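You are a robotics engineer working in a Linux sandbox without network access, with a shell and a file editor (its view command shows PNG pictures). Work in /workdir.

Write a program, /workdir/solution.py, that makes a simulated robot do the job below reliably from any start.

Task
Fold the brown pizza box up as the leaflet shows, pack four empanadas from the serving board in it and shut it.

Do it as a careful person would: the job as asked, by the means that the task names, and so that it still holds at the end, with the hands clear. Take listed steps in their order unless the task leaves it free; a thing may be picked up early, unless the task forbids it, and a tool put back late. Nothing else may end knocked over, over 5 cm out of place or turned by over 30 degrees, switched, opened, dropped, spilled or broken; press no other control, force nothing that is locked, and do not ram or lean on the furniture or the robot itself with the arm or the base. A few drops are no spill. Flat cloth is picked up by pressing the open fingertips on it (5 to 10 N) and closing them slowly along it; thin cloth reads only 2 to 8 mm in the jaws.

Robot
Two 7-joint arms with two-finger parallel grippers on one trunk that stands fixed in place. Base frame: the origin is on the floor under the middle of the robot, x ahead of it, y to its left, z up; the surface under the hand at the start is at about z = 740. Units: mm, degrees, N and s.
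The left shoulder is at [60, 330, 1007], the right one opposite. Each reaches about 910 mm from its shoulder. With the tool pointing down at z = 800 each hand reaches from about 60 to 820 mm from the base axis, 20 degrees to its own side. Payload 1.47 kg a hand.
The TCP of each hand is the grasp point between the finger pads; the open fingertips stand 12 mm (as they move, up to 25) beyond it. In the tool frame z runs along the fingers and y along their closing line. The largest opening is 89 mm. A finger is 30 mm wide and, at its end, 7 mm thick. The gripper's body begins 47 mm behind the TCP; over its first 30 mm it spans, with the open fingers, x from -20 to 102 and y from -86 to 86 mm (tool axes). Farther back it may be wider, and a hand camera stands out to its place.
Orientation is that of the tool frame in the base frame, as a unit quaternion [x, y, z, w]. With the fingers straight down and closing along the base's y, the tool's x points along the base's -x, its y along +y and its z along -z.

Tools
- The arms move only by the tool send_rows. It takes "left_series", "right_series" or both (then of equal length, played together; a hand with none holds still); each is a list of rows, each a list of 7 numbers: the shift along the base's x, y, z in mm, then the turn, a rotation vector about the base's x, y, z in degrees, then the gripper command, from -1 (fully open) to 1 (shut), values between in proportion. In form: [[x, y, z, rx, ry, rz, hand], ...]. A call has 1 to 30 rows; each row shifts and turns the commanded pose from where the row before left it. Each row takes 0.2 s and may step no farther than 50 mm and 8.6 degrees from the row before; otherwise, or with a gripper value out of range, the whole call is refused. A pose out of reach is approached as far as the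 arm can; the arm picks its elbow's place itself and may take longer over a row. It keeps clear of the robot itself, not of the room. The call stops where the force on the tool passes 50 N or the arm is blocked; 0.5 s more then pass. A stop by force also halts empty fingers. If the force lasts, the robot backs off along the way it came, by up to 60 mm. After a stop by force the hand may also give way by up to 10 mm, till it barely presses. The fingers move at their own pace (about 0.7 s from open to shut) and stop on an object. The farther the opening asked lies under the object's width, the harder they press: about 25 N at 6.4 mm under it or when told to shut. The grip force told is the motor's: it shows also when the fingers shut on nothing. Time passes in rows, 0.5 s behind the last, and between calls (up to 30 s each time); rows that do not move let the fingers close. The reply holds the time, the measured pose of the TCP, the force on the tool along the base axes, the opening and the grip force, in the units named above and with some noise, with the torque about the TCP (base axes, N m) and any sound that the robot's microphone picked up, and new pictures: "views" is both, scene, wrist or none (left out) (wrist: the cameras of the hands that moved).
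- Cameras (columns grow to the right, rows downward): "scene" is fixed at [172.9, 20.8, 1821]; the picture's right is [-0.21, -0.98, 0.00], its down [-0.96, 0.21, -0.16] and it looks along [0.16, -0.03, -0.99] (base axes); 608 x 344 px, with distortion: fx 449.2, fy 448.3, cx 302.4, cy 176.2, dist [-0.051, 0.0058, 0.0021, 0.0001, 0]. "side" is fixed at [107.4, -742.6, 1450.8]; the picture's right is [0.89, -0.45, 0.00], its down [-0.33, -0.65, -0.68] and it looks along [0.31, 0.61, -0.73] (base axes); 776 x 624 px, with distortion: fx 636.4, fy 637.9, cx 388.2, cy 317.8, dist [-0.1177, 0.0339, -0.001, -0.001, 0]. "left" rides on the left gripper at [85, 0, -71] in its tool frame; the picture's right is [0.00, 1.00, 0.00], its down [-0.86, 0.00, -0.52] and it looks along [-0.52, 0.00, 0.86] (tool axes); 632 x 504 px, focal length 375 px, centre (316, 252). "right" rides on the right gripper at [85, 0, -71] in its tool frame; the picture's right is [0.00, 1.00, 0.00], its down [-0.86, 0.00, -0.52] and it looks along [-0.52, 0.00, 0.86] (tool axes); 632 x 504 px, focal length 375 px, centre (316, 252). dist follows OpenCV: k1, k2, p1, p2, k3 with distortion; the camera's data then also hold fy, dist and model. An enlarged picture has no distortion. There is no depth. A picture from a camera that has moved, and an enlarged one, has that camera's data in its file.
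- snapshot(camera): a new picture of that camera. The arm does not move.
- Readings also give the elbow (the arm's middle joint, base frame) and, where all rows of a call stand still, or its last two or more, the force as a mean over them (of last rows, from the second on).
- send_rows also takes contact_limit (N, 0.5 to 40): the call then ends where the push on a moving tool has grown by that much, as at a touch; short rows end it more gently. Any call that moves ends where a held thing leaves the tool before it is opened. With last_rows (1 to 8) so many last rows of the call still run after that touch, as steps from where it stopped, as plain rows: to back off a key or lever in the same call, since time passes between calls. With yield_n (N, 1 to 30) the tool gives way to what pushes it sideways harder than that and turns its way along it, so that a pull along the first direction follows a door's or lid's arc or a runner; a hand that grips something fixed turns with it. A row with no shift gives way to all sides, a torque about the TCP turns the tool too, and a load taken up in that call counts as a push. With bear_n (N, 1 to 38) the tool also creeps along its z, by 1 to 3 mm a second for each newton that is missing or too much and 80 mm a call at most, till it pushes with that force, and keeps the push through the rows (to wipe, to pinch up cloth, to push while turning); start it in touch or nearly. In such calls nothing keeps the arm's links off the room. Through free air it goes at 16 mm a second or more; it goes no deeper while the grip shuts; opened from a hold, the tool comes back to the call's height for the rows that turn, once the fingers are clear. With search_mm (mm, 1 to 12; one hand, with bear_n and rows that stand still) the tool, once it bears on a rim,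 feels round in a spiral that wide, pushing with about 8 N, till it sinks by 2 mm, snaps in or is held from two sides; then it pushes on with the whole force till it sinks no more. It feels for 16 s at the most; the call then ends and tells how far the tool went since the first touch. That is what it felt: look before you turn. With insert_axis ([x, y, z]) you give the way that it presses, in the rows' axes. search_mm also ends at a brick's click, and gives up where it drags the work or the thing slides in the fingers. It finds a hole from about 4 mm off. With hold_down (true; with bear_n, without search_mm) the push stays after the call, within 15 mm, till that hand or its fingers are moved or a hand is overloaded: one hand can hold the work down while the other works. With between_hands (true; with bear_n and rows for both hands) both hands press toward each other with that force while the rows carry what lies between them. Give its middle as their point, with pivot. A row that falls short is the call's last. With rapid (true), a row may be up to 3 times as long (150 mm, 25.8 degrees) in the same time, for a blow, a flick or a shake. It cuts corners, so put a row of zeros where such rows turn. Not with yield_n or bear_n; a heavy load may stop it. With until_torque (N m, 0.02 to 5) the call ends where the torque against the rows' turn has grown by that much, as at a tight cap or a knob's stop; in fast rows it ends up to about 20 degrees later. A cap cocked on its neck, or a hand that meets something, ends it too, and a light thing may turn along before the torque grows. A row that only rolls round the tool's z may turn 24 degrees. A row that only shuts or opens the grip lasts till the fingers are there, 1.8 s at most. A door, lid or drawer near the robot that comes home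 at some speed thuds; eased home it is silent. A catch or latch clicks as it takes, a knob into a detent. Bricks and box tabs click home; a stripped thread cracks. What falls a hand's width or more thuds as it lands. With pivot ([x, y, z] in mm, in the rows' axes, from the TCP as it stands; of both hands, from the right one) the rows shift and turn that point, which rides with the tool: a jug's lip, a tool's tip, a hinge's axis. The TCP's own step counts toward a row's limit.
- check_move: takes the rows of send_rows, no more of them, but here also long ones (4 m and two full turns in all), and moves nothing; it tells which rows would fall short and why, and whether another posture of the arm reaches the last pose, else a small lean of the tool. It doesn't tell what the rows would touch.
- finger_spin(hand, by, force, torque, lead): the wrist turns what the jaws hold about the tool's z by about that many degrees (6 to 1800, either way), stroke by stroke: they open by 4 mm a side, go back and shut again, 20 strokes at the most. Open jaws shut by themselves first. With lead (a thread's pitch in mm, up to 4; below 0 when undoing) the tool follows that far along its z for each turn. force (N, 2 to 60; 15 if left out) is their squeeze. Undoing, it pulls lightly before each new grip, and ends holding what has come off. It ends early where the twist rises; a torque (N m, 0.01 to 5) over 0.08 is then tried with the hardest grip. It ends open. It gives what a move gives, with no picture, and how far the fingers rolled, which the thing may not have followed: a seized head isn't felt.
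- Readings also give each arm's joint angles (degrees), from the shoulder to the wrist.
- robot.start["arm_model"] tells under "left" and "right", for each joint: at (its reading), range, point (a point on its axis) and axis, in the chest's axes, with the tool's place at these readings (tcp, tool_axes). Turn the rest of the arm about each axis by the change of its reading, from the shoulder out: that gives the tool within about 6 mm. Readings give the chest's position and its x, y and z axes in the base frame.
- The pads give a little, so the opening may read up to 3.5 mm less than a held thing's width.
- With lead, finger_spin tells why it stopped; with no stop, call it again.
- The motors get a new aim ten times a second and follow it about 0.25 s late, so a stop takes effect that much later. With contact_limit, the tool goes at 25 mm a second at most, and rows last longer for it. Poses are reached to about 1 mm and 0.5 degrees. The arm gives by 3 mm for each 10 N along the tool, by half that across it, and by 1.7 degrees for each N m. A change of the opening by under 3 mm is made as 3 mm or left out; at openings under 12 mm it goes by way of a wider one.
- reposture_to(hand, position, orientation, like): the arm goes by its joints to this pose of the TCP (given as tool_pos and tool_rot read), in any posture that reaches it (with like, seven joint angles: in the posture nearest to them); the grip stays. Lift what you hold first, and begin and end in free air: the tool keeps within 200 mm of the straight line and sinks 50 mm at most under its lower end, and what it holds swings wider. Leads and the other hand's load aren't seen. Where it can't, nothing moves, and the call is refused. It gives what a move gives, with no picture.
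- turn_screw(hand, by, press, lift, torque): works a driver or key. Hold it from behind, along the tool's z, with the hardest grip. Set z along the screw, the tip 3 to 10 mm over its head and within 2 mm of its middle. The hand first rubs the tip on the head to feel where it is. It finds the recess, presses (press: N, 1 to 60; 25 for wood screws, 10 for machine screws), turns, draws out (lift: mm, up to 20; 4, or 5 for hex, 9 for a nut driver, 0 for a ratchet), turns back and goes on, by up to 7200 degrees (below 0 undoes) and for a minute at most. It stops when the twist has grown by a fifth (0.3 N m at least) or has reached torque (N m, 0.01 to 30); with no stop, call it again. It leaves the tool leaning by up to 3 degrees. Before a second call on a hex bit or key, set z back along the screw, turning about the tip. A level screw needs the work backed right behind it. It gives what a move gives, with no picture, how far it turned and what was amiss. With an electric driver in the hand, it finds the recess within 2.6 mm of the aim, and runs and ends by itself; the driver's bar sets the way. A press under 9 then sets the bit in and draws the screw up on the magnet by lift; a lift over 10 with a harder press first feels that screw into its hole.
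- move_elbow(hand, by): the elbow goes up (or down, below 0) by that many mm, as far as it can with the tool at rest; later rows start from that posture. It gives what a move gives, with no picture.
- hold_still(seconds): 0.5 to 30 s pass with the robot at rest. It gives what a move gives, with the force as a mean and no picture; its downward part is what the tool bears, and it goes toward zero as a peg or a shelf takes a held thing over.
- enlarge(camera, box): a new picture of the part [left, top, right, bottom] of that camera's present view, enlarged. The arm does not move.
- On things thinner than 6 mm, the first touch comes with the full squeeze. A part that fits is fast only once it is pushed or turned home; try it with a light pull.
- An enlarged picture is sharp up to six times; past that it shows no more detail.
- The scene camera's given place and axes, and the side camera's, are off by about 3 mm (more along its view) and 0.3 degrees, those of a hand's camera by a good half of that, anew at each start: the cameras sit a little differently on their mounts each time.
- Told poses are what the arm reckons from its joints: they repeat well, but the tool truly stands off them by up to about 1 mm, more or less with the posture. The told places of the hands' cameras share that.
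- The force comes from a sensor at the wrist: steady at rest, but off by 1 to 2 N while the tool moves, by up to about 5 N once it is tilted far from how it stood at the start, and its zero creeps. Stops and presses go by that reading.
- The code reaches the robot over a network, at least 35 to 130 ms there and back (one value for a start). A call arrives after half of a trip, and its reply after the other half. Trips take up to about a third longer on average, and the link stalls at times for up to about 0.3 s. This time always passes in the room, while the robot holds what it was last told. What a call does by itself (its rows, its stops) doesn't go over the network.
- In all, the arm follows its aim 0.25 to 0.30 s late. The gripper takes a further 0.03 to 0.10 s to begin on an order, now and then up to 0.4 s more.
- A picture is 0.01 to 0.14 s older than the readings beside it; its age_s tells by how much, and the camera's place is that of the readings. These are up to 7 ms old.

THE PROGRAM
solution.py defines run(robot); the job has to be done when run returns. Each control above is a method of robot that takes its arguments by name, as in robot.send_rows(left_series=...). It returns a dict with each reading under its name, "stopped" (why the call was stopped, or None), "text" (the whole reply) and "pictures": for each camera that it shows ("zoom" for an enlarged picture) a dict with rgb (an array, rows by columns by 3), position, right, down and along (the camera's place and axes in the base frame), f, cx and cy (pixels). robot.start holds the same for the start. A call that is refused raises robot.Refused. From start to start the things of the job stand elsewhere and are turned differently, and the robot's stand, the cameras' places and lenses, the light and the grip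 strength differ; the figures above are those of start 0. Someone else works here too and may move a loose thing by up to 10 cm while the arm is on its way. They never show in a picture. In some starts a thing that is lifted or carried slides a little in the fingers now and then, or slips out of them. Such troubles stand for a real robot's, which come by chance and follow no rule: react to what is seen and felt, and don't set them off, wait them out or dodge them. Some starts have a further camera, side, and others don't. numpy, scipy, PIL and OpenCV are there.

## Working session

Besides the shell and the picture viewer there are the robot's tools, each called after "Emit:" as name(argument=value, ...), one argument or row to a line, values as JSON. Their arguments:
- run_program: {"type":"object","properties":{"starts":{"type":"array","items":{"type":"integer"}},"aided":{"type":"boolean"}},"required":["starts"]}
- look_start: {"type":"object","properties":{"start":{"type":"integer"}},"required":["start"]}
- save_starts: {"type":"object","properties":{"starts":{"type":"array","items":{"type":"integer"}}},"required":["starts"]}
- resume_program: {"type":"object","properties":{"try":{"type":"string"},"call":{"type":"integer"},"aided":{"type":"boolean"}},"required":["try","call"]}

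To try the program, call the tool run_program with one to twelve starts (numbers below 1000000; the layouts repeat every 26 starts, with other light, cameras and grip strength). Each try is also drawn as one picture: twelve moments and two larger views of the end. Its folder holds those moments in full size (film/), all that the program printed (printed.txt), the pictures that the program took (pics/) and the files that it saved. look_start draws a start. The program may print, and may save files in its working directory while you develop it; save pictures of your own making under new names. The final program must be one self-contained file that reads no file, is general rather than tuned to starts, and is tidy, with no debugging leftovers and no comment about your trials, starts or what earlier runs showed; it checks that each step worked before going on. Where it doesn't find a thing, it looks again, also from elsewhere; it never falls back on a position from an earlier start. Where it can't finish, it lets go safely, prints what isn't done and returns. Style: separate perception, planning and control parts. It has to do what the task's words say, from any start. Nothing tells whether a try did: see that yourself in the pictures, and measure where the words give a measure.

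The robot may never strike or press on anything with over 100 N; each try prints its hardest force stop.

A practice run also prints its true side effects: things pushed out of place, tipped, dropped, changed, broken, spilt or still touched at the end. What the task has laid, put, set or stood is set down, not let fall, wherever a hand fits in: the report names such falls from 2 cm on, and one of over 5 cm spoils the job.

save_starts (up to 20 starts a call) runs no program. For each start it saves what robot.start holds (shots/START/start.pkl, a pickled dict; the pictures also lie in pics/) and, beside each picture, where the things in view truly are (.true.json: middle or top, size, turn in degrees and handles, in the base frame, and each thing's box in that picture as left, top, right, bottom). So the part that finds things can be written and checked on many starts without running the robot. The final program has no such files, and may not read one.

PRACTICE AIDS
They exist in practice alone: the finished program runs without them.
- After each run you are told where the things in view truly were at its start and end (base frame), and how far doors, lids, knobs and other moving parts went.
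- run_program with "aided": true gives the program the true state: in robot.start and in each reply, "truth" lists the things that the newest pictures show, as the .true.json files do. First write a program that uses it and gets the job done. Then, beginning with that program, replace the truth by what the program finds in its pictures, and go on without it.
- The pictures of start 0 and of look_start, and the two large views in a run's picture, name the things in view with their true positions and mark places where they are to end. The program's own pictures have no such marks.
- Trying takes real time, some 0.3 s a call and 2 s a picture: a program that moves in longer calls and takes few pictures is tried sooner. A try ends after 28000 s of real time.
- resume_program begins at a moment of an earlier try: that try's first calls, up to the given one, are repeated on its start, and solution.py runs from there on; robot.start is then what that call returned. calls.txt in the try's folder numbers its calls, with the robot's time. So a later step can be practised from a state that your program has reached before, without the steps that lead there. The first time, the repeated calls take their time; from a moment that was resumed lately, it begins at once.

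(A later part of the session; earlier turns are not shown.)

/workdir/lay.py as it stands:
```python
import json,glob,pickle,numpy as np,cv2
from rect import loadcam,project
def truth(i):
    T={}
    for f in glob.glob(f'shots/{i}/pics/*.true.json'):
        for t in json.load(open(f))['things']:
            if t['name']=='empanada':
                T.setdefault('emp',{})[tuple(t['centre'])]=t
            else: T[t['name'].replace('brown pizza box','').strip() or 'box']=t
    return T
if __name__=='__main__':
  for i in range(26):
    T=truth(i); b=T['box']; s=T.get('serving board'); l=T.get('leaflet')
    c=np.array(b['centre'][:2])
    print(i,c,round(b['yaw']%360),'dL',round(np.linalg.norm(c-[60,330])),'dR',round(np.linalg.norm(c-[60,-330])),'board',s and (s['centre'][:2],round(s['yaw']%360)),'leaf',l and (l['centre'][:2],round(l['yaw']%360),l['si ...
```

```bash
cd /workdir && cat src/p1_see.py
```

```text
# ----------------------------------------------------------------------------------------------
# Perception
# ----------------------------------------------------------------------------------------------

class View:
    """One picture, with its camera and its pixels sorted by colour relative to the blue table."""

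    MOUNT_SPREAD = np.array([1.7, 1.7, 3.0, 0.17, 0.17, 0.17])

    def __init__(self, camera, picture, mount=None, light=None):
        """light is the table's tint and brightness; if left out, the table must fill much of the picture."""
        self.camera, self.picture = camera, picture
        self.mount = self.usual_mount = np.zeros(6) if mount is None else mount
        self.mount_spread = self.MOUNT_SPREAD * (1.0 if mount is None else 0.25)
        self.height, self.width = picture["rgb"].shape[:2]
        sharp = picture["rgb"].astype(np.float32) + 4
        soft = cv2.GaussianBlur(sharp, (0, 0), 1.1)
        chroma = np.log(soft[..., ::2] / soft[..., 1:2])
        level = soft.mean(2)
        self.light = tint, lit = light or self.table_light(chroma, level)
        red, blu = np.moveaxis(chroma - tint, 2, 0)
        warmth, hue = (red - blu) / 0.78, red + blu
        self.table = (warmth < 0.33) & (np.abs(hue) < 0.16) & (level > 0.42 * lit)
        self.card = (warmth > 0.76) & (warmth < 1.5) & (np.abs(hue + 0.08) < 0.14) & (level > 0.4 * lit)
        self.wood = (warmth > 0.85) & (hue > 0.08)
        self.paper = (np.abs(warmth - 0.55) < 0.22) & (np.abs(hue) < 0.12) & (level > 1.15 * lit)
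        self.pastry = np.clip((warmth - 1.12) / 0.2, 0, 1) * np.clip((level / lit - 0.3) / 0.6, 0, 1) * (hue < 0.08)
        self.brownness = sharp[..., 0] - sharp[..., 2] * math.exp(tint[0] - tint[1] + 0.4)
        self.evidence = cv2.resize(self.card.astype(np.float32) - self.table, None, fx=0.25, fy=0.25,
                                   interpolation=cv2.INTER_AREA)

    def table_light(self, chroma, level):
        """The tint (log red and blue over green) and brightness of the table, the bluest thing in the work area."""
        pixels = self.project(table_grid(5, xs=(380, 720), ys=(-520, 420)))
        chroma, level = self.sample(chroma, pixels), self.sample(level, pixels)
        chroma, level = chroma[level > 45], level[level > 45]
        if len(level) < 200:
            raise Failed(f"the {self.camera} camera doesn't show the table")
        blueness = chroma[:, 1] - chroma[:, 0]
        blue = blueness >= np.percentile(blueness, 85)
        for _ in range(3):
            tint = np.median(chroma[blue], 0)
            blue = np.linalg.norm(chroma - tint, axis=1) < 0.08
        return tint, np.percentile(level[blue], 35)

    def pose(self, mount=None):
        """The camera's place and axes (as columns), corrected by how it sits on its mount."""
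        mount = self.mount if mount is None else mount
        axes = np.array([self.picture[k] for k in ("right", "down", "along")], float).T
        return self.picture["position"] + axes @ mount[:3], axes @ from_rotvec(mount[3:])

    def project(self, points, mount=None):
        """Pixel (column, row) of base-frame points."""
        position, axes = self.pose(mount)
        local = (points - position) @ axes
        x, y = np.moveaxis(local[..., :2] / np.maximum(local[..., 2:], 10.0), -1, 0)
        p = self.picture
        if "dist" in p:
            k1, k2, p1, p2, k3 = p["dist"]
            r2 = np.minimum(x * x + y * y, 1.2)
            gain = 1 + r2 * (k1 + r2 * (k2 + r2 * k3))
            x, y = (x * gain + 2 * p1 * x * y + p2 * (r2 + 2 * x * x),
                    y * gain + 2 * p2 * x * y + p1 * (r2 + 2 * y * y))
        return np.stack([p["cx"] + p["f"] * x, p["cy"] + p.get("fy", p["f"]) * y], -1) - 0.5

    def sample(self, layer, pixels):
        """A layer's values at pixels (rows by columns by 2); zero outside the picture."""
        return cv2.remap(np.asarray(layer, np.float32), pixels.astype(np.float32), None, cv2.INTER_LINEAR)

    def silhouette(self, box, scale=1.0):
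        """Mask of the box in this picture, and the middle of each panel in it."""
        pixels = self.project(box.faces(CORNER_PANEL, CORNERS))
        mask = np.zeros((round(self.height * scale), round(self.width * scale)), np.uint8)
        fixed = np.round(np.clip((pixels + 0.5) * scale - 0.5, -5000, 5000) * 16).astype(np.int32)
        middles = []
        for index in range(len(PANELS)):
            own = CORNER_PANEL == index
            cv2.fillConvexPoly(mask, cv2.convexHull(fixed[:, own].reshape(-1, 2)), 1, shift=4)
            middles.append(pixels[:, own].mean((0, 1)))
        return mask, np.array(middles)


class Edges:
    """The box's outline in one view, matched to the nearest steps from card to table within reach."""

    def __init__(self, view, box, reach):
        mask, middles = view.silhouette(box)
        both = view.project(box.faces(RIM_PANEL, RIM))
        way = view.project(box.place(RIM_PANEL, RIM + RIM_WAY)) - both.mean(0)
        normal = way[:, ::-1] * [1, -1] / np.maximum(np.linalg.norm(way, axis=1, keepdims=True), 1e-6)
        normal *= np.sign(((both.mean(0) - middles[RIM_PANEL]) * normal).sum(1))[:, None]
        upper = ((both[1] - both[0]) * normal).sum(1) > 0
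        pixel = np.where(upper[:, None], both[1], both[0])

        def along(layer, offsets):
            return view.sample(layer, pixel[:, None] + normal[:, None] * np.array(offsets)[:, None])

        bare = along(mask, [2.5, 4, 6]).max(1) < 0.3
        bare &= (np.abs(pixel - [view.width / 2, view.height / 2]) < [view.width / 2 - 6, view.height / 2 - 6]).all(1)
        offsets = np.arange(-reach - 4, reach + 5)
        card, table = along(view.card, offsets) > 0.5, along(view.table, offsets) > 0.5
        brown = along(view.brownness, offsets)
        step = np.where(card[:, 1:-7] & table[:, 7:-1] & table[:, 8:], brown[:, 3:-5] - brown[:, 5:-3], 0)
        best = np.argmax(step / (1 + (offsets[4:-4] / reach) ** 2), 1)
        rows = np.arange(len(pixel))
        found = bare & (step[rows, best] > 4)
        profile = brown[rows[:, None], best[:, None] + np.arange(1, 8)]
        inner, outer = profile[:, :2].mean(1), profile[:, -2:].mean(1)
        share = np.clip((profile[:, 1:-1] - outer[:, None]) / np.maximum(inner - outer, 1)[:, None], 0, 1)
        miss = offsets[4:-4][best] + share.sum(1) - 2.5

        plain = (card | table)[:, [reach + 1, reach + 7]].all(1)
        plain &= table[:, reach + 1] | (along(view.table, range(3, 100, 3)).sum(1) > 2.5)
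        self.view = view
        self.panel, self.normal = RIM_PANEL[found], normal[found]
        self.flat = RIM[found] + np.where(upper[found], CARD / 2, -CARD / 2)[:, None] * W
        self.target = pixel[found] + normal[found] * miss[found, None]
        agrees = found & (np.abs(miss) < 2.0)
        self.agreeing = np.bincount(RIM_PANEL[agrees], minlength=len(PANELS))
        self.against = np.bincount(RIM_PANEL[bare & plain & ~agrees], minlength=len(PANELS))

    def errors(self, box, mount=None):
        return ((self.view.project(box.place(self.panel, self.flat), mount) - self.target) * self.normal).sum(1)


class Fit:
    """The box fitted to pictures, with how well its outline is borne out by them.

    spread gives the uncertainty of each value that is to be fitted. How the cameras sit on
    their mounts is fitted too.
    """

    PIXEL_NOISE = 1.2

    def __init__(self, views, guess, spread):
        names = list(spread)
        cameras = {view.camera: view for view in views}
        prior = np.concatenate([[guess[name] for name in names], *(v.usual_mount for v in cameras.values())])
        scale = np.concatenate([[spread[name] for name in names], *(v.mount_spread for v in cameras.values())])

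        def unpack(state):
            values = prior + state * scale
            return (guess.changed(dict(zip(names, values))),
                    dict(zip(cameras, values[len(names):].reshape(-1, 6))))

        def residuals(state):
            box, mounts = unpack(state)
            errors = np.concatenate([e.errors(box, mounts[e.view.camera]) for e in edges])
            return np.r_[errors / np.sqrt(1 + np.abs(errors)) / self.PIXEL_NOISE, state]

        state = np.zeros(len(prior))
        for reach in (14, 8, 4, 3):
            edges = [Edges(view, unpack(state)[0], reach) for view in views]
            result = least_squares(residuals, state, method="lm", xtol=1e-4, ftol=1e-4)
            state = result.x
            box, self.mounts = unpack(state)
            for view in views:
                view.mount = self.mounts[view.camera]
        self.box = box.changed({name: max(box[name], 0.0) for name in names if name in PANELS and "ear" not in name.split()})
        self.spread = dict(zip(names, scale * np.sqrt(np.diag(np.linalg.inv(result.jac.T @ result.jac)))))
        edges = [Edges(view, self.box, 3) for view in views]
        self.agreeing = dict(zip(PANELS, sum(e.agreeing for e in edges)))
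        self.against = dict(zip(PANELS, sum(e.against for e in edges)))

    def support(self, names=PANELS):
        """Share of these panels' visible outline that lies where the fit has it."""
        agreeing, against = (sum(count[name] for name in names) for count in (self.agreeing, self.against))
        return agreeing / (agreeing + against + 1)

    def contradicted(self):
        return self.support() < 0.6 and sum(self.against.values()) > 12

    def sure(self):
        return self.support() > 0.7 and max(self.spread["x"], self.spread["y"], 5 * self.spread["yaw"]) < 2.5


def overlap(views, box):
    """How much card, less how much bare table, the box would cover in the pictures."""
    return sum(float((view.evidence * view.silhouette(box, 0.25)[0]).sum()) for view in views)


def climb(views, box, steps):
    """Shift and fold the box, by ever smaller steps, to where it covers the card best."""
    best = overlap(views, box)
    for share in (1, 0.5, 0.25, 0.12):
        for _ in range(8):
            before = best
            for name, step in steps.items():
                for sign in (1, -1):
                    trial = box.changed({name: box[name] + sign * share * step})
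                    score = overlap(views, trial)
                    if score > best + 2 and trial[name] < MOST_FOLDED.get(name, math.inf):
                        box, best = trial, score
                        break
            if best == before:
                break
    return box


POSE_STEPS = {"x": 30, "y": 30, "yaw": 10}
MOST_FOLDED = {"front wall": 92, "wall top": 100, "back wall": 92, "lid": 96, "flap": 95}


def track_box(views, guess, locked, unsure=()):
    """Fit the box starting from where it was. The creases in unsure may be far from their guesses."""
    spread = {"x": 4, "y": 4, "yaw": 1.5}
    spread.update({name: 3 for name in PANELS if abs(guess[name]) > 3 and name not in locked})
    unsure = [name for name in unsure if name not in locked]
    spread.update(dict.fromkeys(unsure, 8))
    steps = dict.fromkeys(unsure, 30)
    fit = Fit(views, guess, spread)
    fit = Fit(views, climb(views, fit.box, steps), spread) if unsure else fit
    if fit.support() < 0.85:
        wide = Fit(views, climb(views, climb(views, guess, POSE_STEPS), {**POSE_STEPS, **steps}), spread)
        if wide.sure() and wide.support() > 0.9:
            return wide
    return fit


def find_box(views, shape):
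    """Fit a box that is folded like shape, wherever on the table it lies."""
    grid = table_grid(10)
    card = sum(view.sample(view.card, view.project(grid)) for view in views) > 0.5
    card = cv2.morphologyEx(card.astype(np.uint8), cv2.MORPH_OPEN, np.ones((5, 5), np.uint8))
    if not card.any():
        return Fit(views, shape, POSE_STEPS)
    middle = grid[largest_patch(card)].mean(0)
    local_middle = shape.to_local(shape.place(RIM_PANEL, RIM).mean(0))
    fits = []
    for yaw in range(0, 360, 30):
        x, y, _ = middle - turned(W, yaw) @ local_middle
        guess = climb(views, shape.changed({"x": x, "y": y, "yaw": yaw}), POSE_STEPS)
        fits.append(Fit(views, guess, {"x": 10, "y": 10, "yaw": 4}))
    return max(fits, key=lambda fit: sum(fit.agreeing.values()))


GRID_X, GRID_Y = (160, 920), (-760, 640)


def table_grid(cell, z=TABLE_Z, xs=GRID_X, ys=GRID_Y):
    x, y = np.meshgrid(np.arange(*xs, cell), np.arange(*ys, cell), indexing="ij")
    return np.stack([x, y, np.full(x.shape, z)], -1)


def largest_patch(mask):
    count, labels, stats, _ = cv2.connectedComponentsWithStats(mask.astype(np.uint8))
    return labels == 1 + np.argmax(stats[1:, cv2.CC_STAT_AREA]) if count > 1 else mask.astype(bool)


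class Room:
    """What stands round the box: the table's edges, the serving board and the sloping leaflet."""

    CELL = 4
    BOARD_HEIGHT, LEAFLET_SLOPE, LEAFLET_HEIGHT = 42, 55, 270

    def __init__(self, views, box):
        grid = table_grid(self.CELL)
        pixels = [view.project(grid) for view in views]

        def seen(layer):
            mask = sum(view.sample(layer(view), p) for view, p in zip(views, pixels)) > 0.5
            return cv2.morphologyEx(mask.astype(np.uint8), cv2.MORPH_OPEN, np.ones((4, 4), np.uint8)) > 0

        def distance(mask):
            return cv2.distanceTransform((~mask).astype(np.uint8), cv2.DIST_L2, 5) * self.CELL

        table, own = seen(lambda v: v.table), seen(lambda v: v.silhouette(box)[0])
        table &= largest_patch(distance(table | own) <= 2 * self.CELL)
        table[:int(np.median(table.argmax(0)[table.any(0)]))] = False
        top = np.zeros(table.shape, np.uint8)
        cv2.fillConvexPoly(top, cv2.convexHull(np.argwhere(table)[:, ::-1].astype(np.int32)), 1)
        top = top > 0
        self.inset = distance(~np.pad(top, 1))[1:-1, 1:-1] - distance(top)
        leaflet = largest_patch(seen(lambda v: v.paper) & top)
        self.foot = self.leaflet_foot(grid[leaflet][:, :2]) if leaflet.sum() * self.CELL ** 2 > 5000 else None
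        things = seen(lambda v: v.wood | (v.pastry > 0.5)) & (self.inset > 12) & ~own & (distance(leaflet) > 20)
        self.board = grid[largest_patch(things)].mean(0) if things.any() else None
        self.gap = distance(things) - self.CELL

    @staticmethod
    def leaflet_foot(points):
        """The leaflet's front edge: its direction away from the robot, its offset, and where it ends."""
        def hugging(angle):
            depth = points @ [cos(angle), sin(angle)]
            return (depth < np.percentile(depth, 0.5) + 15).sum()

        angle = max(range(-40, 41), key=hugging)
        back, across = np.array([cos(angle), sin(angle)]), np.array([-sin(angle), cos(angle)])
        offset = np.percentile(points @ back, 0.5) - 3
        ends = np.percentile(points[points @ back < offset + 120] @ across, [0, 100])
        return back, offset, across, ends

    def read(self, layer, points):
        cells = np.round((points[..., :2] - [GRID_X[0], GRID_Y[0]]) / self.CELL).astype(int)
        inside = np.clip(cells, 0, np.array(layer.shape) - 1)
        return layer[inside[..., 0], inside[..., 1]]

    def leaflet_clearance(self, points):
        if self.foot is None:
            return np.full(points.shape[:-1], 1000.0)
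        back, offset, across, ends = self.foot
        height = points[..., 2] - TABLE_Z
        slope = (offset - points[..., :2] @ back) * sin(self.LEAFLET_SLOPE) + height * cos(self.LEAFLET_SLOPE)
        beside = np.abs(points[..., :2] @ across - ends.mean()) - np.ptp(ends) / 2 - 15
        return np.maximum.reduce([slope, beside, height - self.LEAFLET_HEIGHT])

    def clearance(self, points):
        """How far base-frame points are from the board, what lies on it, and the leaflet."""
        low = np.maximum(self.read(self.gap, points), points[..., 2] - TABLE_Z - self.BOARD_HEIGHT)
        return np.minimum(low, self.leaflet_clearance(points))


EMPANADA = np.array([(0, -24), (35, -22), (48, -19), (53, -10), (48, 3), (38, 13), (22, 20),
                     (0, 24), (-22, 20), (-38, 13), (-48, 3), (-53, -10), (-48, -19), (-35, -22)], float)


class Empanada(NamedTuple):
    """Its middle on the surface that bears it, the direction of its length, and how well it matched."""
    foot: np.ndarray
    yaw: float
    score: float


def empanada_template(yaw, cell):
    """Weights that average an empanada's area and subtract the average of a band round it."""
    half = int(64 / cell)
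    fine = np.zeros((4 * (2 * half + 1),) * 2, np.uint8)
    outline = (EMPANADA @ turned(W, yaw)[:2, :2].T / cell + half + 0.5) * 4 - 0.5
    cv2.fillConvexPoly(fine, np.round(outline[:, ::-1] * 16).astype(np.int32), 1, shift=4)
    band = (cv2.distanceTransform(1 - fine, cv2.DIST_L2, 5) < 4 * 8 / cell) & (fine == 0)
    inner, outer = (cv2.resize(m.astype(np.float32), None, fx=0.25, fy=0.25, interpolation=cv2.INTER_AREA)
                    for m in (fine, band))
    return inner / inner.sum() - outer / outer.sum()


def find_empanadas(view, z, cell=3.0, xs=GRID_X, ys=GRID_Y):
    """The empanadas in a picture, best first, taking them to lie on a surface at height z."""
    grid = table_grid(cell, z + 9, xs, ys)
    pastry = view.sample(view.pastry, view.project(grid))
    yaws = np.arange(0, 360, 6)
    scores = np.array([cv2.filter2D(pastry, -1, empanada_template(yaw, cell), borderType=cv2.BORDER_CONSTANT)
                       for yaw in yaws])
    best = scores.max(0)
    found = []
    while best.max() > 0.42:
        i, j = np.unravel_index(np.argmax(best), best.shape)
        k = np.argmax(scores[:, i, j])
        before, peak, after = scores[[k - 1, k, (k + 1) % len(yaws)], i, j]
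        yaw = yaws[k] + 3 * (after - before) / max(2 * peak - before - after, 1e-6)
        found.append(Empanada(grid[i, j] - 9 * W, float(yaw), float(peak)))
        local = (grid - grid[i, j]) @ turned(W, yaw)
        best[np.hypot(local[..., 0] / 85, local[..., 1] / 34) < 1] = 0
    return found


class Eyes:
    """Takes pictures, and keeps what has been learnt about each camera."""

    def __init__(self, robot, offsets):
        self.robot, self.offsets = robot, offsets
        self.mounts, self.lights = {}, {}

    def look(self, camera, overview=False):
        """A new view. The light is judged from overviews alone, since close views may show no table."""
        picture = self.robot.snapshot(camera=camera)["pictures"][camera]
        picture = {**picture, "position": picture["position"] - self.offsets.get(camera, np.zeros(3))}
        view = View(camera, picture, self.mounts.get(camera), None if overview else self.lights.get(camera))
        self.lights[camera] = view.light
        return view
```

```bash
cd /workdir && cat dev.py build.py fl.sh lg.sh; ls runs | tail -30
```

```text
# ================= DEV WRAPPER =================
import sys, time, pickle, zlib, base64, traceback, builtins
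STATE = None; STOP_AFTER = None; HOOK = None
np.set_printoptions(suppress=True, linewidth=250)
def log(*a):
    with open('log.txt', 'a') as f: f.write(' '.join(map(str, a)) + '\n')
def print(*a):
    log('PRINT', *a); builtins.print(*a)
TN = {'near side': 'right side', 'far side': 'left side', 'near front ear': 'right front ear', 'far front ear': 'left front ear',
      'near back ear': 'right back ear', 'far back ear': 'left back ear', 'near wing': 'right lid wing', 'far wing': 'left lid wing', 'flap': 'lid flap'}
SH = {'near side': 'ns', 'far side': 'fs', 'near front ear': 'nfe', 'far front ear': 'ffe', 'near back ear': 'nbe', 'far back ear': 'fbe', 'near wing': 'nw', 'far wing': 'fw',
      'flap': 'flap', 'front wall': 'front', 'wall top': 'top', 'inner wall': 'inner', 'back wall': 'bw', 'lid': 'lid'}
def r1(v, n=0): return '[' + ' '.join('%.*f' % (n, x) for x in v) + ']'
class Proxy:
    def __init__(s, robot, n=0):
        s.r = robot; s.n = n; s.start = robot.start; s.Refused = robot.Refused; s.truth = {}; s.last = []; s.job = None; s.note(robot.start); s.t0 = time.time()
    def note(s, rep):
        s.fresh = {}
        for t in rep.get('truth') or []:
            if t['name'] == 'empanada': s.fresh.setdefault('emp', []).append(t)
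            else: s.fresh[t['name'].replace('brown pizza box', '').strip() or 'box'] = t
        s.truth.update(s.fresh)
    def angles(s):
        return ' '.join('%s=%.0f' % (SH[k], s.fresh[TN.get(k, k)]['now']) for k in SH if k not in s.job.locked and TN.get(k, k) in s.fresh and abs(s.fresh[TN.get(k, k)].get('now') or 0) > 1.5)
    def __getattr__(s, name):
        def call(**k):
            where = '<'.join('%s' % f.name for f in reversed(traceback.extract_stack()[:-1]) if f.name not in ('move', 'call', 'run', 'carry_out', '<module>', '<listcomp>') and 'solution' in f.filename)
            where = '<'.join(dict.fromkeys(where.split('<')))[:26]
            try: rep = getattr(s.r, name)(**k)
            except s.Refused as e:
                log('REFUSED', name, where, e); raise
            s.n += 1; s.note(rep)
            if name in ('snapshot', 'enlarge'): return rep
            hands = [h for h in HANDS if h + '_series' in k or k.get('hand') == h] or ['left']
            out = '%d t%.0f %s %s' % (s.n, rep['clock'], name[:4] + ('*%d' % len(k[hands[0] + '_series']) if name == 'send_rows' else ''), where)
            box = s.job.box
            for h in HANDS:
                if h in hands or h in s.job.rig.holding and abs(rep[h + '_ft_force'][2] - 30) > 5:
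                    p = np.array(rep[h + '_tool_pos']) - s.job.rig.offsets[h]; R = Rotation.from_quat(rep[h + '_tool_rot']).as_matrix(); F = np.array(rep[h + '_ft_force'])
                    tip = p + R[:, 2] * tip_length(rep[h + '_opening'])
                    if box: tip, F = box.to_local(tip), F @ box.axes
                    out += ' |%s %s F%s o%.1f' % (h[0], r1(tip), r1(F), rep[h + '_opening']) + (' g%.1f' % rep[h + '_gripper_force'] if 1 < rep[h + '_gripper_force'] and rep[h + '_opening'] > 14 else '') + (' z%.2f' % F[2] if name == 'hold_still' else '')
                    q = np.array(rep[h + '_joint angles']); a = s.job.rig.arms[h]; m = np.minimum(q - a.low, a.high - q)
                    if m.min() < 4: out += ' q%d!' % (m.argmin() + 1)
            heard = re.findall('heard:.*', rep['text'])
            extra = rep['stopped'] or ('OUT OF REACH ' + rep['text'][:200] if 'out of reach' in rep['text'] else '')
            odd = [l for l in rep['text'].split('\n') if l.strip() and not re.match(r'(left|right)_|clock|chest|heard|truth|stopped', l)]
            if odd and not extra and name == 'send_rows' and 'bear_n' not in k: out += ' TEXT ' + ' / '.join(odd)[:160]
            now = s.angles().split(); new = [a for a in now if a not in s.last]; s.last = now
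            log(out, *new, *heard, ('STOP ' + extra[:150]) if extra else '')
            return rep
        return call
HOLDERS = {'FRONT_HOLDER': FRONT_HOLDER, 'BACK_EAR_HOLDER': BACK_EAR_HOLDER, 'LID_HOLDER': LID_HOLDER}
class DevJob(Job):
    states = {}; fits = []
    def report(s, tag):
        P = s.rig.robot; b = s.box
        if b is None: return
        n = P.n
        if P.truth and (b['back wall'] + b['lid'] > 5 or 3 < b['front wall'] < 85): P.snapshot(camera='side' if 'side' in P.start.get('pictures', {}) or STATE else 'scene')
        out = '  %d %s box(%.1f %.1f %.1f) ' % (n, tag, b['x'], b['y'], b['yaw']) + ' '.join('%s=%.0f' % (SH[k], b[k]) for k in SH if abs(b[k]) > 1.5 and k not in s.locked)
        t = P.fresh.get('box')
        if t and abs(P.truth.get('lid', {}).get('now') or 0) < 45:
            out += ' TRUE(%.1f %.1f %.1f)' % (*t['centre'][:2], t['yaw'] % 360)
        log(out, '|| ' + P.angles() if P.fresh else '')
        s.fits.append((n, tag, dict(b.values), dict(s.eyes.mounts), dict(s.rig.offsets))); pickle.dump(s.fits, open('fits.pkl', 'wb'))
    def survey(s, *a, **k):
        try: return Job.survey(s, *a, **k)
        finally: s.report('survey'); s.save()
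    def look(s, *a, **k):
        try: return Job.look(s, *a, **k)
        finally: s.report('look')
    def calibrate(s):
        Job.calibrate(s); s.report('calib'); log('  mounts', {k: r1(v, 2) for k, v in s.eyes.mounts.items()}, r1(s.rig.offsets['left'], 2)); s.save()
    def slide(s, movers, goal):
        log('  SLIDE to', goal['x'], goal['y'], goal['yaw']); Job.slide(s, movers, goal)
    def save(s):
        if s.box is None or s.room is None: return
        st = dict(offsets=s.rig.offsets, box=s.box.values, mounts=s.eyes.mounts, lights=s.eyes.lights, locked=s.locked, room=s.room.__dict__, step=getattr(s, 'now', None), n=s.rig.robot.n,
                  told={h: tuple(p) for h, p in s.rig.told.items()}, holding={h: tuple(p) for h, p in s.rig.holding.items()}, holder=next((k for k, v in HOLDERS.items() if v is s.holder), None))
        s.states[st['n']] = base64.b64encode(zlib.compress(pickle.dumps(st))).decode(); pickle.dump(s.states, open('states.pkl', 'wb'))
    def load(s, st):
        s.rig.offsets.update(st['offsets']); s.box = Box(st['box']); s.eyes.mounts = st['mounts']; s.eyes.lights = st.get('lights') or {k: (v, 80.) for k, v in st['tints'].items()}; s.locked = st['locked']; s.room = Room.__new__(Room); s.room.__dict__ = st['room']
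        s.rig.told = {h: Pose(*p) for h, p in st['told'].items()}; s.rig.holding = {h: Pose(*p) for h, p in st['holding'].items()}; s.holder = HOLDERS.get(st['holder'])
        s.rig.robot.n = st['n']; s.skip = st['step']
    def steps(s):
        steps = Job.steps(s); names = [t.name for t in steps]
        if STOP_AFTER: steps = steps[:1 + [STOP_AFTER in n for n in names].index(True)]
        if getattr(s, 'skip', None):
            steps = steps[names.index(s.skip):]
            if not s.rig.holding: s.survey()
            if steps[0].done(): steps = steps[1:]
        return steps
    def carry_out(s, step):
        s.now = step.name; log('STEP', step.name, 'call', s.rig.robot.n, 'wall %.0f' % (time.time() - s.rig.robot.t0))
        return Job.carry_out(s, step)
def run(robot):
    P = Proxy(robot); job = P.job = DevJob(P)
    if STATE: job.load(pickle.loads(zlib.decompress(base64.b64decode(STATE))))
    try: HOOK(job) if HOOK else job.run()
    except Exception:
        print(traceback.format_exc()[-900:])
"""build.py final | dev [stop=NAME] [resume=RUN:CALL] [hook=file]"""
import sys,glob,pickle
src=''.join(open(f).read() for f in sorted(glob.glob('src/p*.py')))
if sys.argv[1]!='final':
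    o=dict(a.split('=',1) for a in sys.argv[2:]); src+=open('dev.py').read()
    if 'stop' in o: src+='\nSTOP_AFTER=%r\n'%o['stop']
    if 'resume' in o:
        r,c=o['resume'].split(':'); d=glob.glob('runs/%s*'%r)[0]; S=pickle.load(open(d+'/states.pkl','rb'))
        if int(c) not in S: print('have',sorted(S)); sys.exit(1)
        src+='\nSTATE=%r\n'%S[int(c)]; print(d)
    if 'hook' in o: src+=open(o['hook']).read()
open('solution.py','w').write(src); compile(src,'solution.py','exec')
#!/bin/bash
# fl.sh RUN STEPWORD NLINES : compact log from a step on
awk -v w="STEP.*$2" '$0 ~ w {p=1} p' runs/$1/log.txt | grep -v -E "lift_edge|travel|approach|hold<|let_go|release" | sed -E -e 's/ t[0-9]+ send/ /' -e 's/[nf]be=[0-9]+ ?//g' -e 's/<[a-z_]*//g' -e 's/STOP stopped in row ([0-9]+).*held thing.*/LEFT\1/' -e 's/ TRUE/ T/' -e 's/ o0.0//' | cut -c1-${W:-150} | head -${3:-30}
#!/bin/bash
# lg.sh RUN FROM TO : log lines between calls, without travels
awk -v a=$2 -v b=$3 '{n=($1 ~ /^[0-9]+$/)?$1:n} n>=a && n<=b' runs/$1/log.txt | grep -vE "travel<|approach<.*F\[-?[01] -?[01] -?[01]\]" | sed -E -e 's/ t[0-9]+ send/ /' -e 's/ TRUE/ T/' -e "${4:-s/x/x/}" | cut -c1-${W:-200}
045_start18
045_start2
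045_start24
045_start25
045_start7
046_start1
046_start11
046_start14
046_start16
046_start2
046_start25
046_start3
046_start5
046_start6
046_start7
046_start8
046_start9
047_start3
048_start19
048_start2
048_start20
048_start21
048_start22
048_start23
048_start29
048_start31
048_start32
048_start35
048_start51
048_start7
```

```bash
cd /workdir && sed -i 's/|heard|truth|stopped/|heard|truth|stopped|.*joints allow a turn/' dev.py && for r in 048_start51 048_start20 048_start23; do sed -i -E "s/ TEXT .*joints allow a turn.{0,120}//" runs/$r/log.txt; done; grep -n -E "STEP|PRINT|REFUSED|SLIDE" runs/048_start51/log.txt | cut -c1-220; echo; awk '/STEP folding the front ears/{p=1} p' runs/048_start51/log.txt | head -24 | cut -c1-200
```

```text
1:STEP folding the far side up call 0 wall 0
5:  SLIDE to 330.0 -230.0 180.0
69:STEP folding the near side up call 67 wall 304
70:  SLIDE to 430.0 -220.0 184.0
116:STEP folding the back ears in call 114 wall 553
117:  SLIDE to 390.0 -330.0 200.0
157:STEP folding the front ears in call 154 wall 773
162:  SLIDE to 340.0 -220.0 184.0
188:REFUSED reposture_to travel<fold_ears<HOOK it found no way there; nothing moved
189:PRINT Trouble with folding the front ears in: the left arm has no way there: it found no way there; nothing moved
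202:REFUSED reposture_to travel<fold_ears<HOOK it found no way there; nothing moved
203:PRINT Trouble with folding the front ears in: the left arm has no way there: it found no way there; nothing moved
216:REFUSED reposture_to travel<fold_ears<HOOK it found no way there; nothing moved
217:PRINT Trouble with folding the front ears in: the left arm has no way there: it found no way there; nothing moved
230:REFUSED reposture_to travel<fold_ears<HOOK it found no way there; nothing moved
231:PRINT Trouble with folding the front ears in: the left arm has no way there: it found no way there; nothing moved
244:REFUSED reposture_to travel<fold_ears<HOOK it found no way there; nothing moved
245:PRINT Trouble with folding the front ears in: the left arm has no way there: it found no way there; nothing moved
248:PRINT Not done: folding the front ears in; folding and locking the front wall; raising the back wall; folding the lid's far wing; folding the lid's near wing; folding the lid's flap; packing four empanadas; shutting 

STEP folding the front ears in call 154 wall 773
155 t296 send*7 release<unhold<place<HOOK |l [2 -78 128] F[0 2 0] o88.7
156 t298 repo travel<survey<unhold<place |l [-207 -478 433] F[-1 -1 0] o88.7 
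157 t300 repo travel<survey<unhold<place |r [-24 -5 433] F[0 0 -0] o88.7 
  159 survey box(388.5 -346.5 201.2) ns=83 fs=80 nfe=-38 ffe=-28 nbe=82 fbe=83 TRUE(388.0 -348.0 201.0) || ns=82 fs=80 ffe=-28 nbe=83 fbe=85
  SLIDE to 340.0 -220.0 184.0
160 t303 send*1 travel<approach<slide<plac |l [-208 -481 422] F[-1 -1 -0] o0.0
161 t305 repo travel<approach<slide<plac |l [4 -171 194] F[0 1 0] o0.0 q7! nfe=-38 
  162 look box(387.6 -346.0 201.4) ns=83 fs=80 nfe=-39 ffe=-29 nbe=82 fbe=83 TRUE(388.0 -348.0 201.0) || ns=82 fs=80 nfe=-38 ffe=-28 nbe=83 fbe=85
163 t307 send*4 approach<slide<place<HOOK |l [0 -134 74] F[0 1 -0] o0.0 q7!
164 t310 send*14 approach<slide<place<HOOK |l [0 -134 9] F[1 1 0] o0.0
165 t312 send*1 travel<approach<slide<plac |r [-23 -1 421] F[0 0 0] o0.0
166 t314 repo travel<approach<slide<plac |r [0 200 193] F[-0 0 1] o0.0 
  167 look box(389.0 -346.8 201.3) ns=83 fs=81 nfe=-38 ffe=-28 nbe=82 fbe=83 TRUE(388.0 -348.0 201.0) || ns=82 fs=80 nfe=-38 ffe=-28
168 t315 send*3 approach<slide<place<HOOK |r [-1 200 74] F[-0 0 1] o0.0
169 t319 send*14 approach<slide<place<HOOK |r [-0 200 8] F[0 0 0] o0.0
170 t320 send*6 slide<place<HOOK |l [1 -136 4] F[1 -2 9] o0.0 |r [0 199 3] F[2 -1 9] o0.0
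171 t326 send*26 slide<place<HOOK |l [-49 -289 5] F[2 6 14] o0.0 |r [69 19 3] F[-1 5 12] o0.0 nbe=83 fbe=85 
172 t329 send*9 slide<place<HOOK |l [0 -167 131] F[0 1 0] o0.0 |r [25 166 133] F[0 0 0] o0.0
173 t330 send*1 travel<survey<place<HOOK |l [0 -168 142] F[-0 1 0] o88.7
174 t332 repo travel<survey<place<HOOK |l [-88 -389 433] F[-0 -1 0] o88.7 ns=82 fs=80 
175 t334 send*1 travel<survey<place<HOOK |r [25 166 145] F[0 0 0] o88.7
176 t336 repo travel<survey<place<HOOK |r [-52 117 433] F[-0 0 0] o88.7 
  178 survey box(337.7 -212.2 183.6) ns=84 fs=81 nfe=-37 ffe=-29 nbe=82 fbe=83 TRUE(336.0 -213.0 184.0) || fs=80 nbe=83 fbe=85
```

```bash
cd /workdir && grep -n -E "STEP|PRINT|REFUSED|SLIDE" runs/048_start23/log.txt | cut -c1-220; echo; grep -n -B14 -A10 "PRINT Trouble" runs/048_start23/log.txt | cut -c1-190
```

```text
1:STEP folding the far side up call 0 wall 0
49:STEP folding the near side up call 47 wall 233
50:  SLIDE to 470.0 -200.0 196.0
96:STEP folding the back ears in call 94 wall 482
118:STEP folding the front ears in call 115 wall 614
123:  SLIDE to 420.0 -200.0 184.0
167:STEP folding and locking the front wall call 164 wall 904
196:PRINT Trouble with folding and locking the front wall: the box isn't as expected
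229:STEP raising the back wall call 230 wall 1360
234:  SLIDE to 420.0 -190.0 184.0
273:STEP folding the lid's far wing call 276 wall 1566
293:STEP folding the lid's near wing call 298 wall 1687
313:STEP folding the lid's flap call 320 wall 1803
325:STEP packing four empanadas call 333 wall 1869
330:  SLIDE to 420.0 -160.0 180.0
413:STEP shutting the box call 442 wall 2188
436:PRINT The box is packed and shut.

182-179 t357 send*13 lift_edge<crease_wall_top< |l [-1 -152 82] F[-1 -5 4] o0.0
183-180 t358 send*5 crease_wall_top<fold_front |l [-0 -114 83] F[-0 -3 3] o0.0
184-181 t363 send*17 crease_wall_top<fold_front |l [1 -202 131] F[-0 -0 0] o0.0
185-182 t364 send*1 travel<crease_wall_top<fol |l [1 -202 132] F[-0 -0 0] o49.5
186-183 t367 repo travel<crease_wall_top<fol |l [15 -167 150] F[0 -0 0] o49.5 
187-  184 look box(425.7 -201.9 185.1) ns=92 fs=91 nfe=87 ffe=89 nbe=85 fbe=85 front=36 TRUE(423.0 -201.0 185.0) || ns=87 fs=87 nfe=87 nbe=86 fbe=84 front=28 top=13 inner=2
188-186 t371 send*14 crease_wall_top<fold_front |l [15 -67 88] F[-0 -2 1] o50.0 g1.1
189-187 t374 send*9 crease_wall_top<fold_front |l [15 -93 39] F[1 -2 0] o19.2
190-188 t377 send*24 crease_wall_top<fold_front |l [16 -116 29] F[-1 2 2] o19.2 g3.5 ffe=85 front=46 top=27 inner=9 STOP stopped in row 14 (left hand): the held thing left the tool; the comm
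191-189 t380 send*10 crease_wall_top<fold_front |l [15 -126 9] F[2 0 9] o17.5 g1.8
192-190 t383 send*12 crease_wall_top<fold_front |l [15 -138 121] F[0 -1 0] o45.2
193-191 t385 send*1 travel<fold_front<HOOK |l [15 -137 120] F[0 0 0] o0.0
194-192 t386 repo travel<fold_front<HOOK |l [15 -151 171] F[0 -0 0] o0.0 
195-  193 look box(425.7 -201.9 185.1) ns=92 fs=91 nfe=87 ffe=89 nbe=85 fbe=85 front=24 top=48 TRUE(423.0 -201.0 185.0) || ns=87 fs=87 nfe=87 nbe=86 fbe=84 front=20 top=42 inner=2
196:PRINT Trouble with folding and locking the front wall: the box isn't as expected
197-195 t390 send*11 let_go<HOOK |l [15 -152 309] F[-1 -0 0] o13.5
198-196 t392 send*7 release<let_go<HOOK |r [6 66 138] F[-0 -0 0] o88.8
199-197 t393 send*1 travel<survey<HOOK |l [15 -151 321] F[-0 -0 0] o88.5
200-198 t395 repo travel<survey<HOOK |l [-53 -372 434] F[0 0 0] o88.5 
201-199 t397 repo travel<survey<HOOK |r [-9 133 433] F[-0 -0 -0] o88.5 
202-  201 survey box(422.4 -201.3 185.0) ns=88 fs=87 nfe=87 ffe=89 nbe=85 fbe=85 front=20 top=41 TRUE(422.0 -201.0 185.0) || nbe=86 fbe=84
203-203 t400 repo travel<approach<hold<fold_ |r [0 68 196] F[-0 -0 0] o88.8 ns=87 fs=87 nfe=87 ffe=85 front=20 inner=2 
204-  204 look box(422.0 -199.7 185.1) ns=88 fs=86 nfe=87 ffe=89 nbe=85 fbe=85 front=22 top=40 TRUE(422.0 -201.0 185.0) || ns=87 fs=87 nfe=87 ffe=85 nbe=86 fbe=84 front=20 inner=2
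205-206 t402 send*3 approach<hold<fold_front<H |r [1 68 77] F[0 -1 0] o88.5
206-207 t405 send*14 approach<hold<fold_front<H |r [-0 69 12] F[-0 -1 0] o88.8
```

```bash
cd /workdir && sed -n 178,202p runs/048_start51/log.txt | cut -c1-200; cat off.py | head -60; cat t6.py; cat runs/048_start51/calls.txt | sed -n 180,190p | cut -c1-400
```

```text
175 t334 send*1 travel<survey<place<HOOK |r [25 166 145] F[0 0 0] o88.7
176 t336 repo travel<survey<place<HOOK |r [-52 117 433] F[-0 0 0] o88.7 
  178 survey box(337.7 -212.2 183.6) ns=84 fs=81 nfe=-37 ffe=-29 nbe=82 fbe=83 TRUE(336.0 -213.0 184.0) || fs=80 nbe=83 fbe=85
179 t338 repo travel<approach<hold<fold_ |r [0 68 197] F[-0 -0 0] o88.7 ns=82 ffe=-28 
  180 look box(337.1 -210.9 183.5) ns=82 fs=80 nfe=-38 ffe=-29 nbe=82 fbe=83 TRUE(336.0 -213.0 184.0) || ns=82 fs=80 ffe=-28 nbe=83 fbe=85
181 t340 send*4 approach<hold<fold_ears<HO |r [1 68 76] F[-0 -0 -0] o88.7
182 t343 send*14 approach<hold<fold_ears<HO |r [-0 68 11] F[0 -0 0] o88.7
183 t345 send*7 hold<fold_ears<HOOK |r [-0 68 6] F[3 -3 26] o89.3
184 t347 send*7 hold<fold_ears<HOOK |r [-0 68 6] F[2 3 30] o89.3 
185 t349 send*1 travel<fold_ears<HOOK |l [-86 -384 422] F[-1 -2 0] o0.0
REFUSED reposture_to travel<fold_ears<HOOK it found no way there; nothing moved
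PRINT Trouble with folding the front ears in: the left arm has no way there: it found no way there; nothing moved
186 t351 send*7 release<let_go<HOOK |r [1 68 136] F[0 -0 0] o88.7
187 t352 send*1 travel<survey<HOOK |l [-86 -380 433] F[-1 -1 0] o88.3
188 t353 repo travel<survey<HOOK |l [-86 -380 433] F[-1 -1 0] o88.3 
189 t355 repo travel<survey<HOOK |r [-55 126 433] F[0 0 0] o88.7 
  191 survey box(337.5 -211.9 183.6) ns=84 fs=80 nfe=-37 ffe=-29 nbe=82 fbe=83 TRUE(337.0 -213.0 184.0) || fs=80 nbe=83 fbe=85
192 t358 repo travel<approach<hold<fold_ |r [-0 68 196] F[-0 0 0] o88.7 ns=82 ffe=-28 
  193 look box(337.4 -210.7 183.5) ns=82 fs=80 nfe=-37 ffe=-29 nbe=82 fbe=83 TRUE(337.0 -213.0 184.0) || ns=82 fs=80 ffe=-28 nbe=83 fbe=85
194 t359 send*3 approach<hold<fold_ears<HO |r [0 68 77] F[0 -0 0] o88.7
195 t362 send*14 approach<hold<fold_ears<HO |r [0 68 11] F[-0 0 0] o88.7
196 t364 send*7 hold<fold_ears<HOOK |r [-0 68 6] F[3 -2 25] o89.3
197 t366 send*7 hold<fold_ears<HOOK |r [-0 68 6] F[3 6 31] o89.3 
198 t368 send*1 travel<fold_ears<HOOK |l [-86 -384 422] F[-1 -1 0] o0.0
REFUSED reposture_to travel<fold_ears<HOOK it found no way there; nothing moved
import sys,pickle,glob,json,re
exec(''.join(open(f).read() for f in sorted(glob.glob('src/p*.py'))))
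from PIL import Image
def pics(run):
    d=glob.glob('runs/%s*'%run)[0] if '_' not in run else 'runs/'+run
    return d,[f for f in sorted(glob.glob(d+'/pics/*.png')) if not f.split('/')[-1].startswith('000')]
def load(f,mount=None,off=0):
    j=json.load(open(f[:-4]+'.json')); p={k:(np.array(v) if isinstance(v,list) else v) for k,v in j.items()}; p['rgb']=np.array(Image.open(f).convert('RGB'))
    p['position']=p['position']-off
    return View(f[:-4].split('_')[-1],p,mount)
def overlay(v,box):
    im=v.picture['rgb'].copy(); P=v.project(box.faces(CORNER_PANEL,CORNERS))[1]
    for i in range(len(PANELS)): cv2.polylines(im,[np.round(P[CORNER_PANEL==i]*8).astype(np.int32)],True,(0,255,0),1,cv2.LINE_AA,3)
    return im
def sheet(ims,cols,out='my/m.png',w=None):
    if w: ims=[cv2.resize(i,(w,int(w*504/632)),interpolation=cv2.INTER_AREA) for i in ims]
    ims=ims+[ims[0]*0]*(-len(ims)%cols); Image.fromarray(np.vstack([np.hstack(ims[i:i+cols]) for i in range(0,len(ims),cols)])).save(out)
def looks(run):
    """(call, tag, values, mounts, [picture files])"""
    d,F=pics(run); calls=[l.split() for l in open(d+'/calls.txt')]; snaps=[int(c[0]) for c in calls if c[-1]=='snapshot']; at=dict(zip(snaps[len(snaps)-len(F):],F))
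    return [(n,tag,val,m,[at[k] for k in ((n-1,n) if tag=='survey' else (n,)) if k in at],*o) for n,tag,val,m,*o in pickle.load(open(d+'/fits.pkl','rb'))]
from off import *
ims=[]
for a in sys.argv[1:]:
    run,n=a.split(':'); l=[l for l in looks(run) if l[0]==int(n)][0]
    for f in l[4]:
        h=f[:-4].split('_')[-1]; v=load(f,l[3].get(h),l[5].get(h,0)); b=Box(l[2]); fit=track_box([v],b,())
        print(f,'sup %.2f'%fit.support(),{k:(int(fit.agreeing[k]),int(fit.against[k])) for k in PANELS if fit.against[k]>2},np.round(v.light[0],2),v.light[1])
        c=np.zeros_like(v.picture['rgb']); c[v.table]=(40,60,200); c[v.card]=(200,150,80); c[v.wood]=(200,0,0); c[v.paper]=255; c[v.pastry>0.5]=(255,255,0)
        ims+=[overlay(v,b),c]
sheet(ims,2 if len(ims)<=4 else 4,w=None if len(ims)<=4 else 400)
180 338.3 s snapshot
181 339.9 s send_rows
182 343.3 s send_rows
183 345.3 s send_rows
184 347.4 s send_rows
185 348.8 s send_rows
186 350.9 s send_rows
187 352.3 s send_rows
188 353.1 s reposture_to
189 355.1 s reposture_to
190 355.2 s snapshot
```

```bash
cd /workdir && cat dry.py; ls runs/048_start51 runs/048_start51/pics | head -40
```

```text
import sys,pickle,glob,time
exec(''.join(open(f).read() for f in sorted(glob.glob('src/p*.py'))))
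from lay import truth
def true_pose(T):
    b=T['box']; return dict(x=b['centre'][0],y=b['centre'][1],yaw=b['yaw']%360)
def seed_ik(arm,pose,q):
    q=q.copy(); free=[0,1,3,4,5,6]; w=np.array([1/300]*3+[1]*3)
    for _ in range(30):
        p,R,J=arm.forward(q); e=w*np.r_[pose.position-p,np.radians(to_rotvec(pose.rotation@R.T))]
        if np.abs(e).max()<2e-3: return q
        J=w[:,None]*J[:,free]; d=np.degrees(J.T@np.linalg.solve(J@J.T+1e-4*np.eye(6),e)); q[free]+=d*min(1,20/np.abs(d).max())
def chain(arm,q):
    rot,shift,P=np.eye(3),np.zeros(3),[]
    for p,a,d in zip(arm.points,arm.axes,q-arm.at):
        P.append(rot@p+shift); t=turned(a,d); rot,shift=rot@t,shift+rot@(p-t@p)
    tcp=rot@arm.tcp+shift; R=rot@arm.tool
    L=[P[1]-[0,0,200],P[1],P[2],P[3],P[4],P[6],tcp-100*R[:,2]]
    return np.concatenate([np.linspace(a,b,8) for a,b in zip(L,L[1:])])
def hand_cloud(pose):
    f=pose.opening/2; t=tip_length(pose.opening); b=45+0.4*pose.opening
    P=[(x,s*(f+y),z) for s in(-1,1) for x in(-12,12) for y,z in((4,t),(8,t-25),(14,t-48))]+[(0,s*b,z) for s in(-1,1) for z in(-50,-80)]+[(x,y,z) for x,y,z in((100,0,-60),(100,0,-90),(60,0,-70),(-60,0,-110),(-35,0,-90),(0,0,-60))]+[(40*cos(a),50*sin(a),z) for a in range(0,360,45) for z in(-110,-150)]
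    return pose.position+np.array(P)@pose.rotation.T
class Fake:
    class Refused(Exception): pass
    def __init__(s,start):
        s.start=start; s.arms={h:Arm(start,h) for h in HANDS}; s.q={h:np.array(start[h+'_joint angles'],float) for h in HANDS}
        s.pose={h:Pose(np.array(start[h+'_tool_pos']),Rotation.from_quat(start[h+'_tool_rot']).as_matrix(),88.9) for h in HANDS}; s.t=0; s.worst={}; s.tag=''; s.calls=0
    def note(s,k,v):
        if v<s.worst.get(k,(1e9,))[0]: s.worst[k]=(round(float(v)),s.tag)
    def check(s,jump=''):
        for h in HANDS:
            a=s.arms[h]; s.note('joint',min((s.q[h]-a.low).min(),(a.high-s.q[h]).min()))
            s.note('room',s.job.room.clearance(hand_points(s.pose[h])).min() if s.job.room else 999)
            s.note('reach',a.reach_margin(s.pose[h].position,s.pose[h].rotation[:,2])); s.note('q5sing',abs(sin(s.q[h][5]))*57)
        A,B=(chain(s.arms[h],s.q[h]) for h in HANDS); s.note('arms'+jump,np.linalg.norm(A[:,None]-B,axis=2).min())
        A,B=(hand_cloud(s.pose[h]) for h in HANDS); s.note('hands'+jump,np.linalg.norm(A[:,None]-B,axis=2).min())
        if jump and s.job.box:
            R=s.job.box.place(RIM_PANEL,RIM); s.note('jumpbox',np.linalg.norm(hand_cloud(s.pose[s.jh])[:,None]-R,axis=2).min())
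    def reply(s,**k):
        r=dict(stopped=None,text='heard: click, click',clock=s.t); s.calls+=1
        for h in HANDS:
            p=s.pose[h]; r.update({h+'_tool_pos':p.position,h+'_tool_rot':Rotation.from_matrix(p.rotation).as_quat(),h+'_opening':max(p.opening,3 if h=='right' else 9),h+'_gripper_force':3.5*(p.opening<44.2),h+'_ft_force':[0,0,30.*('bear_n' in k)]})
        return r
    def send_rows(s,left_series=None,right_series=None,**k):
        ser={h:v for h,v in(('left',left_series),('right',right_series)) if v}; n=len(next(iter(ser.values()))); assert n<=30 and all(len(v)==n for v in ser.values())
        for i in range(n):
            dt=0.2
            for h,v in ser.items():
                r=np.array(v[i]); assert np.linalg.norm(r[:3])<=50 and np.linalg.norm(r[3:6])<=8.6
                p=s.pose[h]; s.pose[h]=Pose(p.position+r[:3],from_rotvec(r[3:6])@p.rotation,(1-r[6])/2*OPEN); q=seed_ik(s.arms[h],s.pose[h],s.q[h])
                if q is None: s.note('NOIK '+h,0)
                else: s.q[h]=q
                if 'contact_limit' in k: dt=max(dt,np.linalg.norm(r[:3])/25)
            s.t+=dt; s.check()
        s.t+=0.7; return s.reply(**k)
    def hold_still(s,seconds): s.t+=seconds; return s.reply()
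    def reposture_to(s,hand,position,orientation,like):
        q0=s.q[hand]; s.jh=hand
        for f in np.linspace(0.05,1,20):
            s.q[hand]=q0+f*(np.array(like)-q0); p,R,_=s.arms[hand].forward(s.q[hand]); s.pose[hand]=Pose(p,R,s.pose[hand].opening); s.check('J')
        s.t+=3; return s.reply()
def room_of(i,start,box):
    vs=[View(c,start['pictures'][c]) for c in('left','right','scene','side')]
    for v in vs[2:]: v.paper=v.paper&False; v.wood=v.wood&False; v.pastry=v.pastry*0
    vs[0].paper=vs[0].paper&False
    r=Room(vs,box); T=truth(i); E=np.array([e['centre'] for e in T['emp'].values()]); c=E.mean(0); d=np.linalg.svd(E-c)[2][0]; n=np.cross(W,d); g=table_grid(4)-c
    r.gap=np.hypot(np.maximum(0,np.abs(g@d)-158),np.maximum(0,np.abs(g@n)-73)); return r
class DryJob(Job):
    def survey(s,unsure=()):
        x=float(np.clip(s.box['x']+20,400,500))
        for h in HANDS:
            if h not in s.rig.holding: s.rig.travel(h,lookout(h,x))
        s.room=s.ROOM
    def look(s,hand,unsure=()): s.rig.robot.t+=0.3
    def calibrate(s):
        for hand,poses in CALIBRATION_POSES.items():
            home=s.rig.told[hand]
            for p in poses: s.travel(hand,p)
            s.rig.travel(hand,home)
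        s.eyes.mounts={1:1}
    def lift_edge(s,hand,pusher,out,*a,**k):
        s.force=lambda h:15*out; Job.lift_edge(s,hand,pusher,out,*a,**k); del s.force
    def slide(s,m,goal):
        s.moves.append('%s>(%d,%d,%d)'%(s.rig.robot.tag.split()[-1] if 0 else s.st[:6],goal['x'],goal['y'],goal['yaw'])); t=s.rig.robot.tag; s.rig.robot.tag='slide '+s.st; Job.slide(s,m,goal); s.rig.robot.tag=t
    def place(s,st):
        s.st=st; Job.place(s,st); b=s.box; m=Placer(s.rig.arms,s.room).margin(np.array([[b['x'],b['y'],b['yaw']]]),STATIONS[st])[0]
        if m<0: s.moves.append('[%s %d]'%(st,m))
    def carry_out(s,step):
        s.rig.robot.tag=step.name.replace('folding ','').replace('the ',''); return Job.carry_out(s,step)
    def sort_empanadas(s): return s.packed,s.loose
    def measure_empanada(s,e):
        az=grasp_azimuth(s.rig.arms['left'],s.room,e); s.rig.travel('left',tips_at(e.foot+135*W,tool_down(az),OPEN)); return e,az
    def carry(s,e,slot):
        s.room=type('R',(),dict(clearance=s.ROOM.leaflet_clearance,leaflet_clearance=s.ROOM.leaflet_clearance))
        Job.carry(s,e,slot); s.packed[slot]=e; s.loose=[o for o in s.loose if o is not e]
for i in map(int,sys.argv[1:]) if len(sys.argv)>1 else range(26):
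    start=pickle.load(open(f'shots/{i}/start.pkl','rb')); T=truth(i); f=Fake(start); j=DryJob(f); f.job=j; j.moves=[]
    j.box=Box(true_pose(T)); j.ROOM=room_of(i,start,j.box); j.packed={}; j.loose=[Empanada(np.array([*e['centre'][:2],752.]),e['yaw'],1) for e in T['emp'].values()]
    out=[]; _p=print; print=lambda *a:out.append(' '.join(map(str,a))); j.run(); print=_p
    lim={'joint':8,'room':5,'reach':-8,'arms':125,'armsJ':125,'hands':22,'handsJ':30,'jumpbox':25,'q5sing':12}
    print(i,'foot %d'%j.ROOM.foot[1] if j.ROOM.foot else 'NOFOOT','t=%d'%f.t,f.calls,' '.join(j.moves),{k:v for k,v in f.worst.items() if v[0]<lim.get(k,1)},out[:-1][:2] if 'Not' in out[-1] else '',flush=True)
runs/048_start51:
calls.txt
film
film.png
fits.pkl
log.txt
pics
printed.txt
solution.py
states.pkl

runs/048_start51/pics:
000_left.json
000_left.png
000_right.json
000_right.png
000_scene.json
000_scene.png
000_side.json
000_side.png
005_left.json
005_left.png
006_right.json
006_right.png
010_left.json
010_left.png
016_right.json
016_right.png
029_left.json
029_left.png
030_right.json
030_right.png
033_right.json
033_right.png
035_right.json
035_right.png
037_right.json
037_right.png
040_right.json
040_right.png
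```

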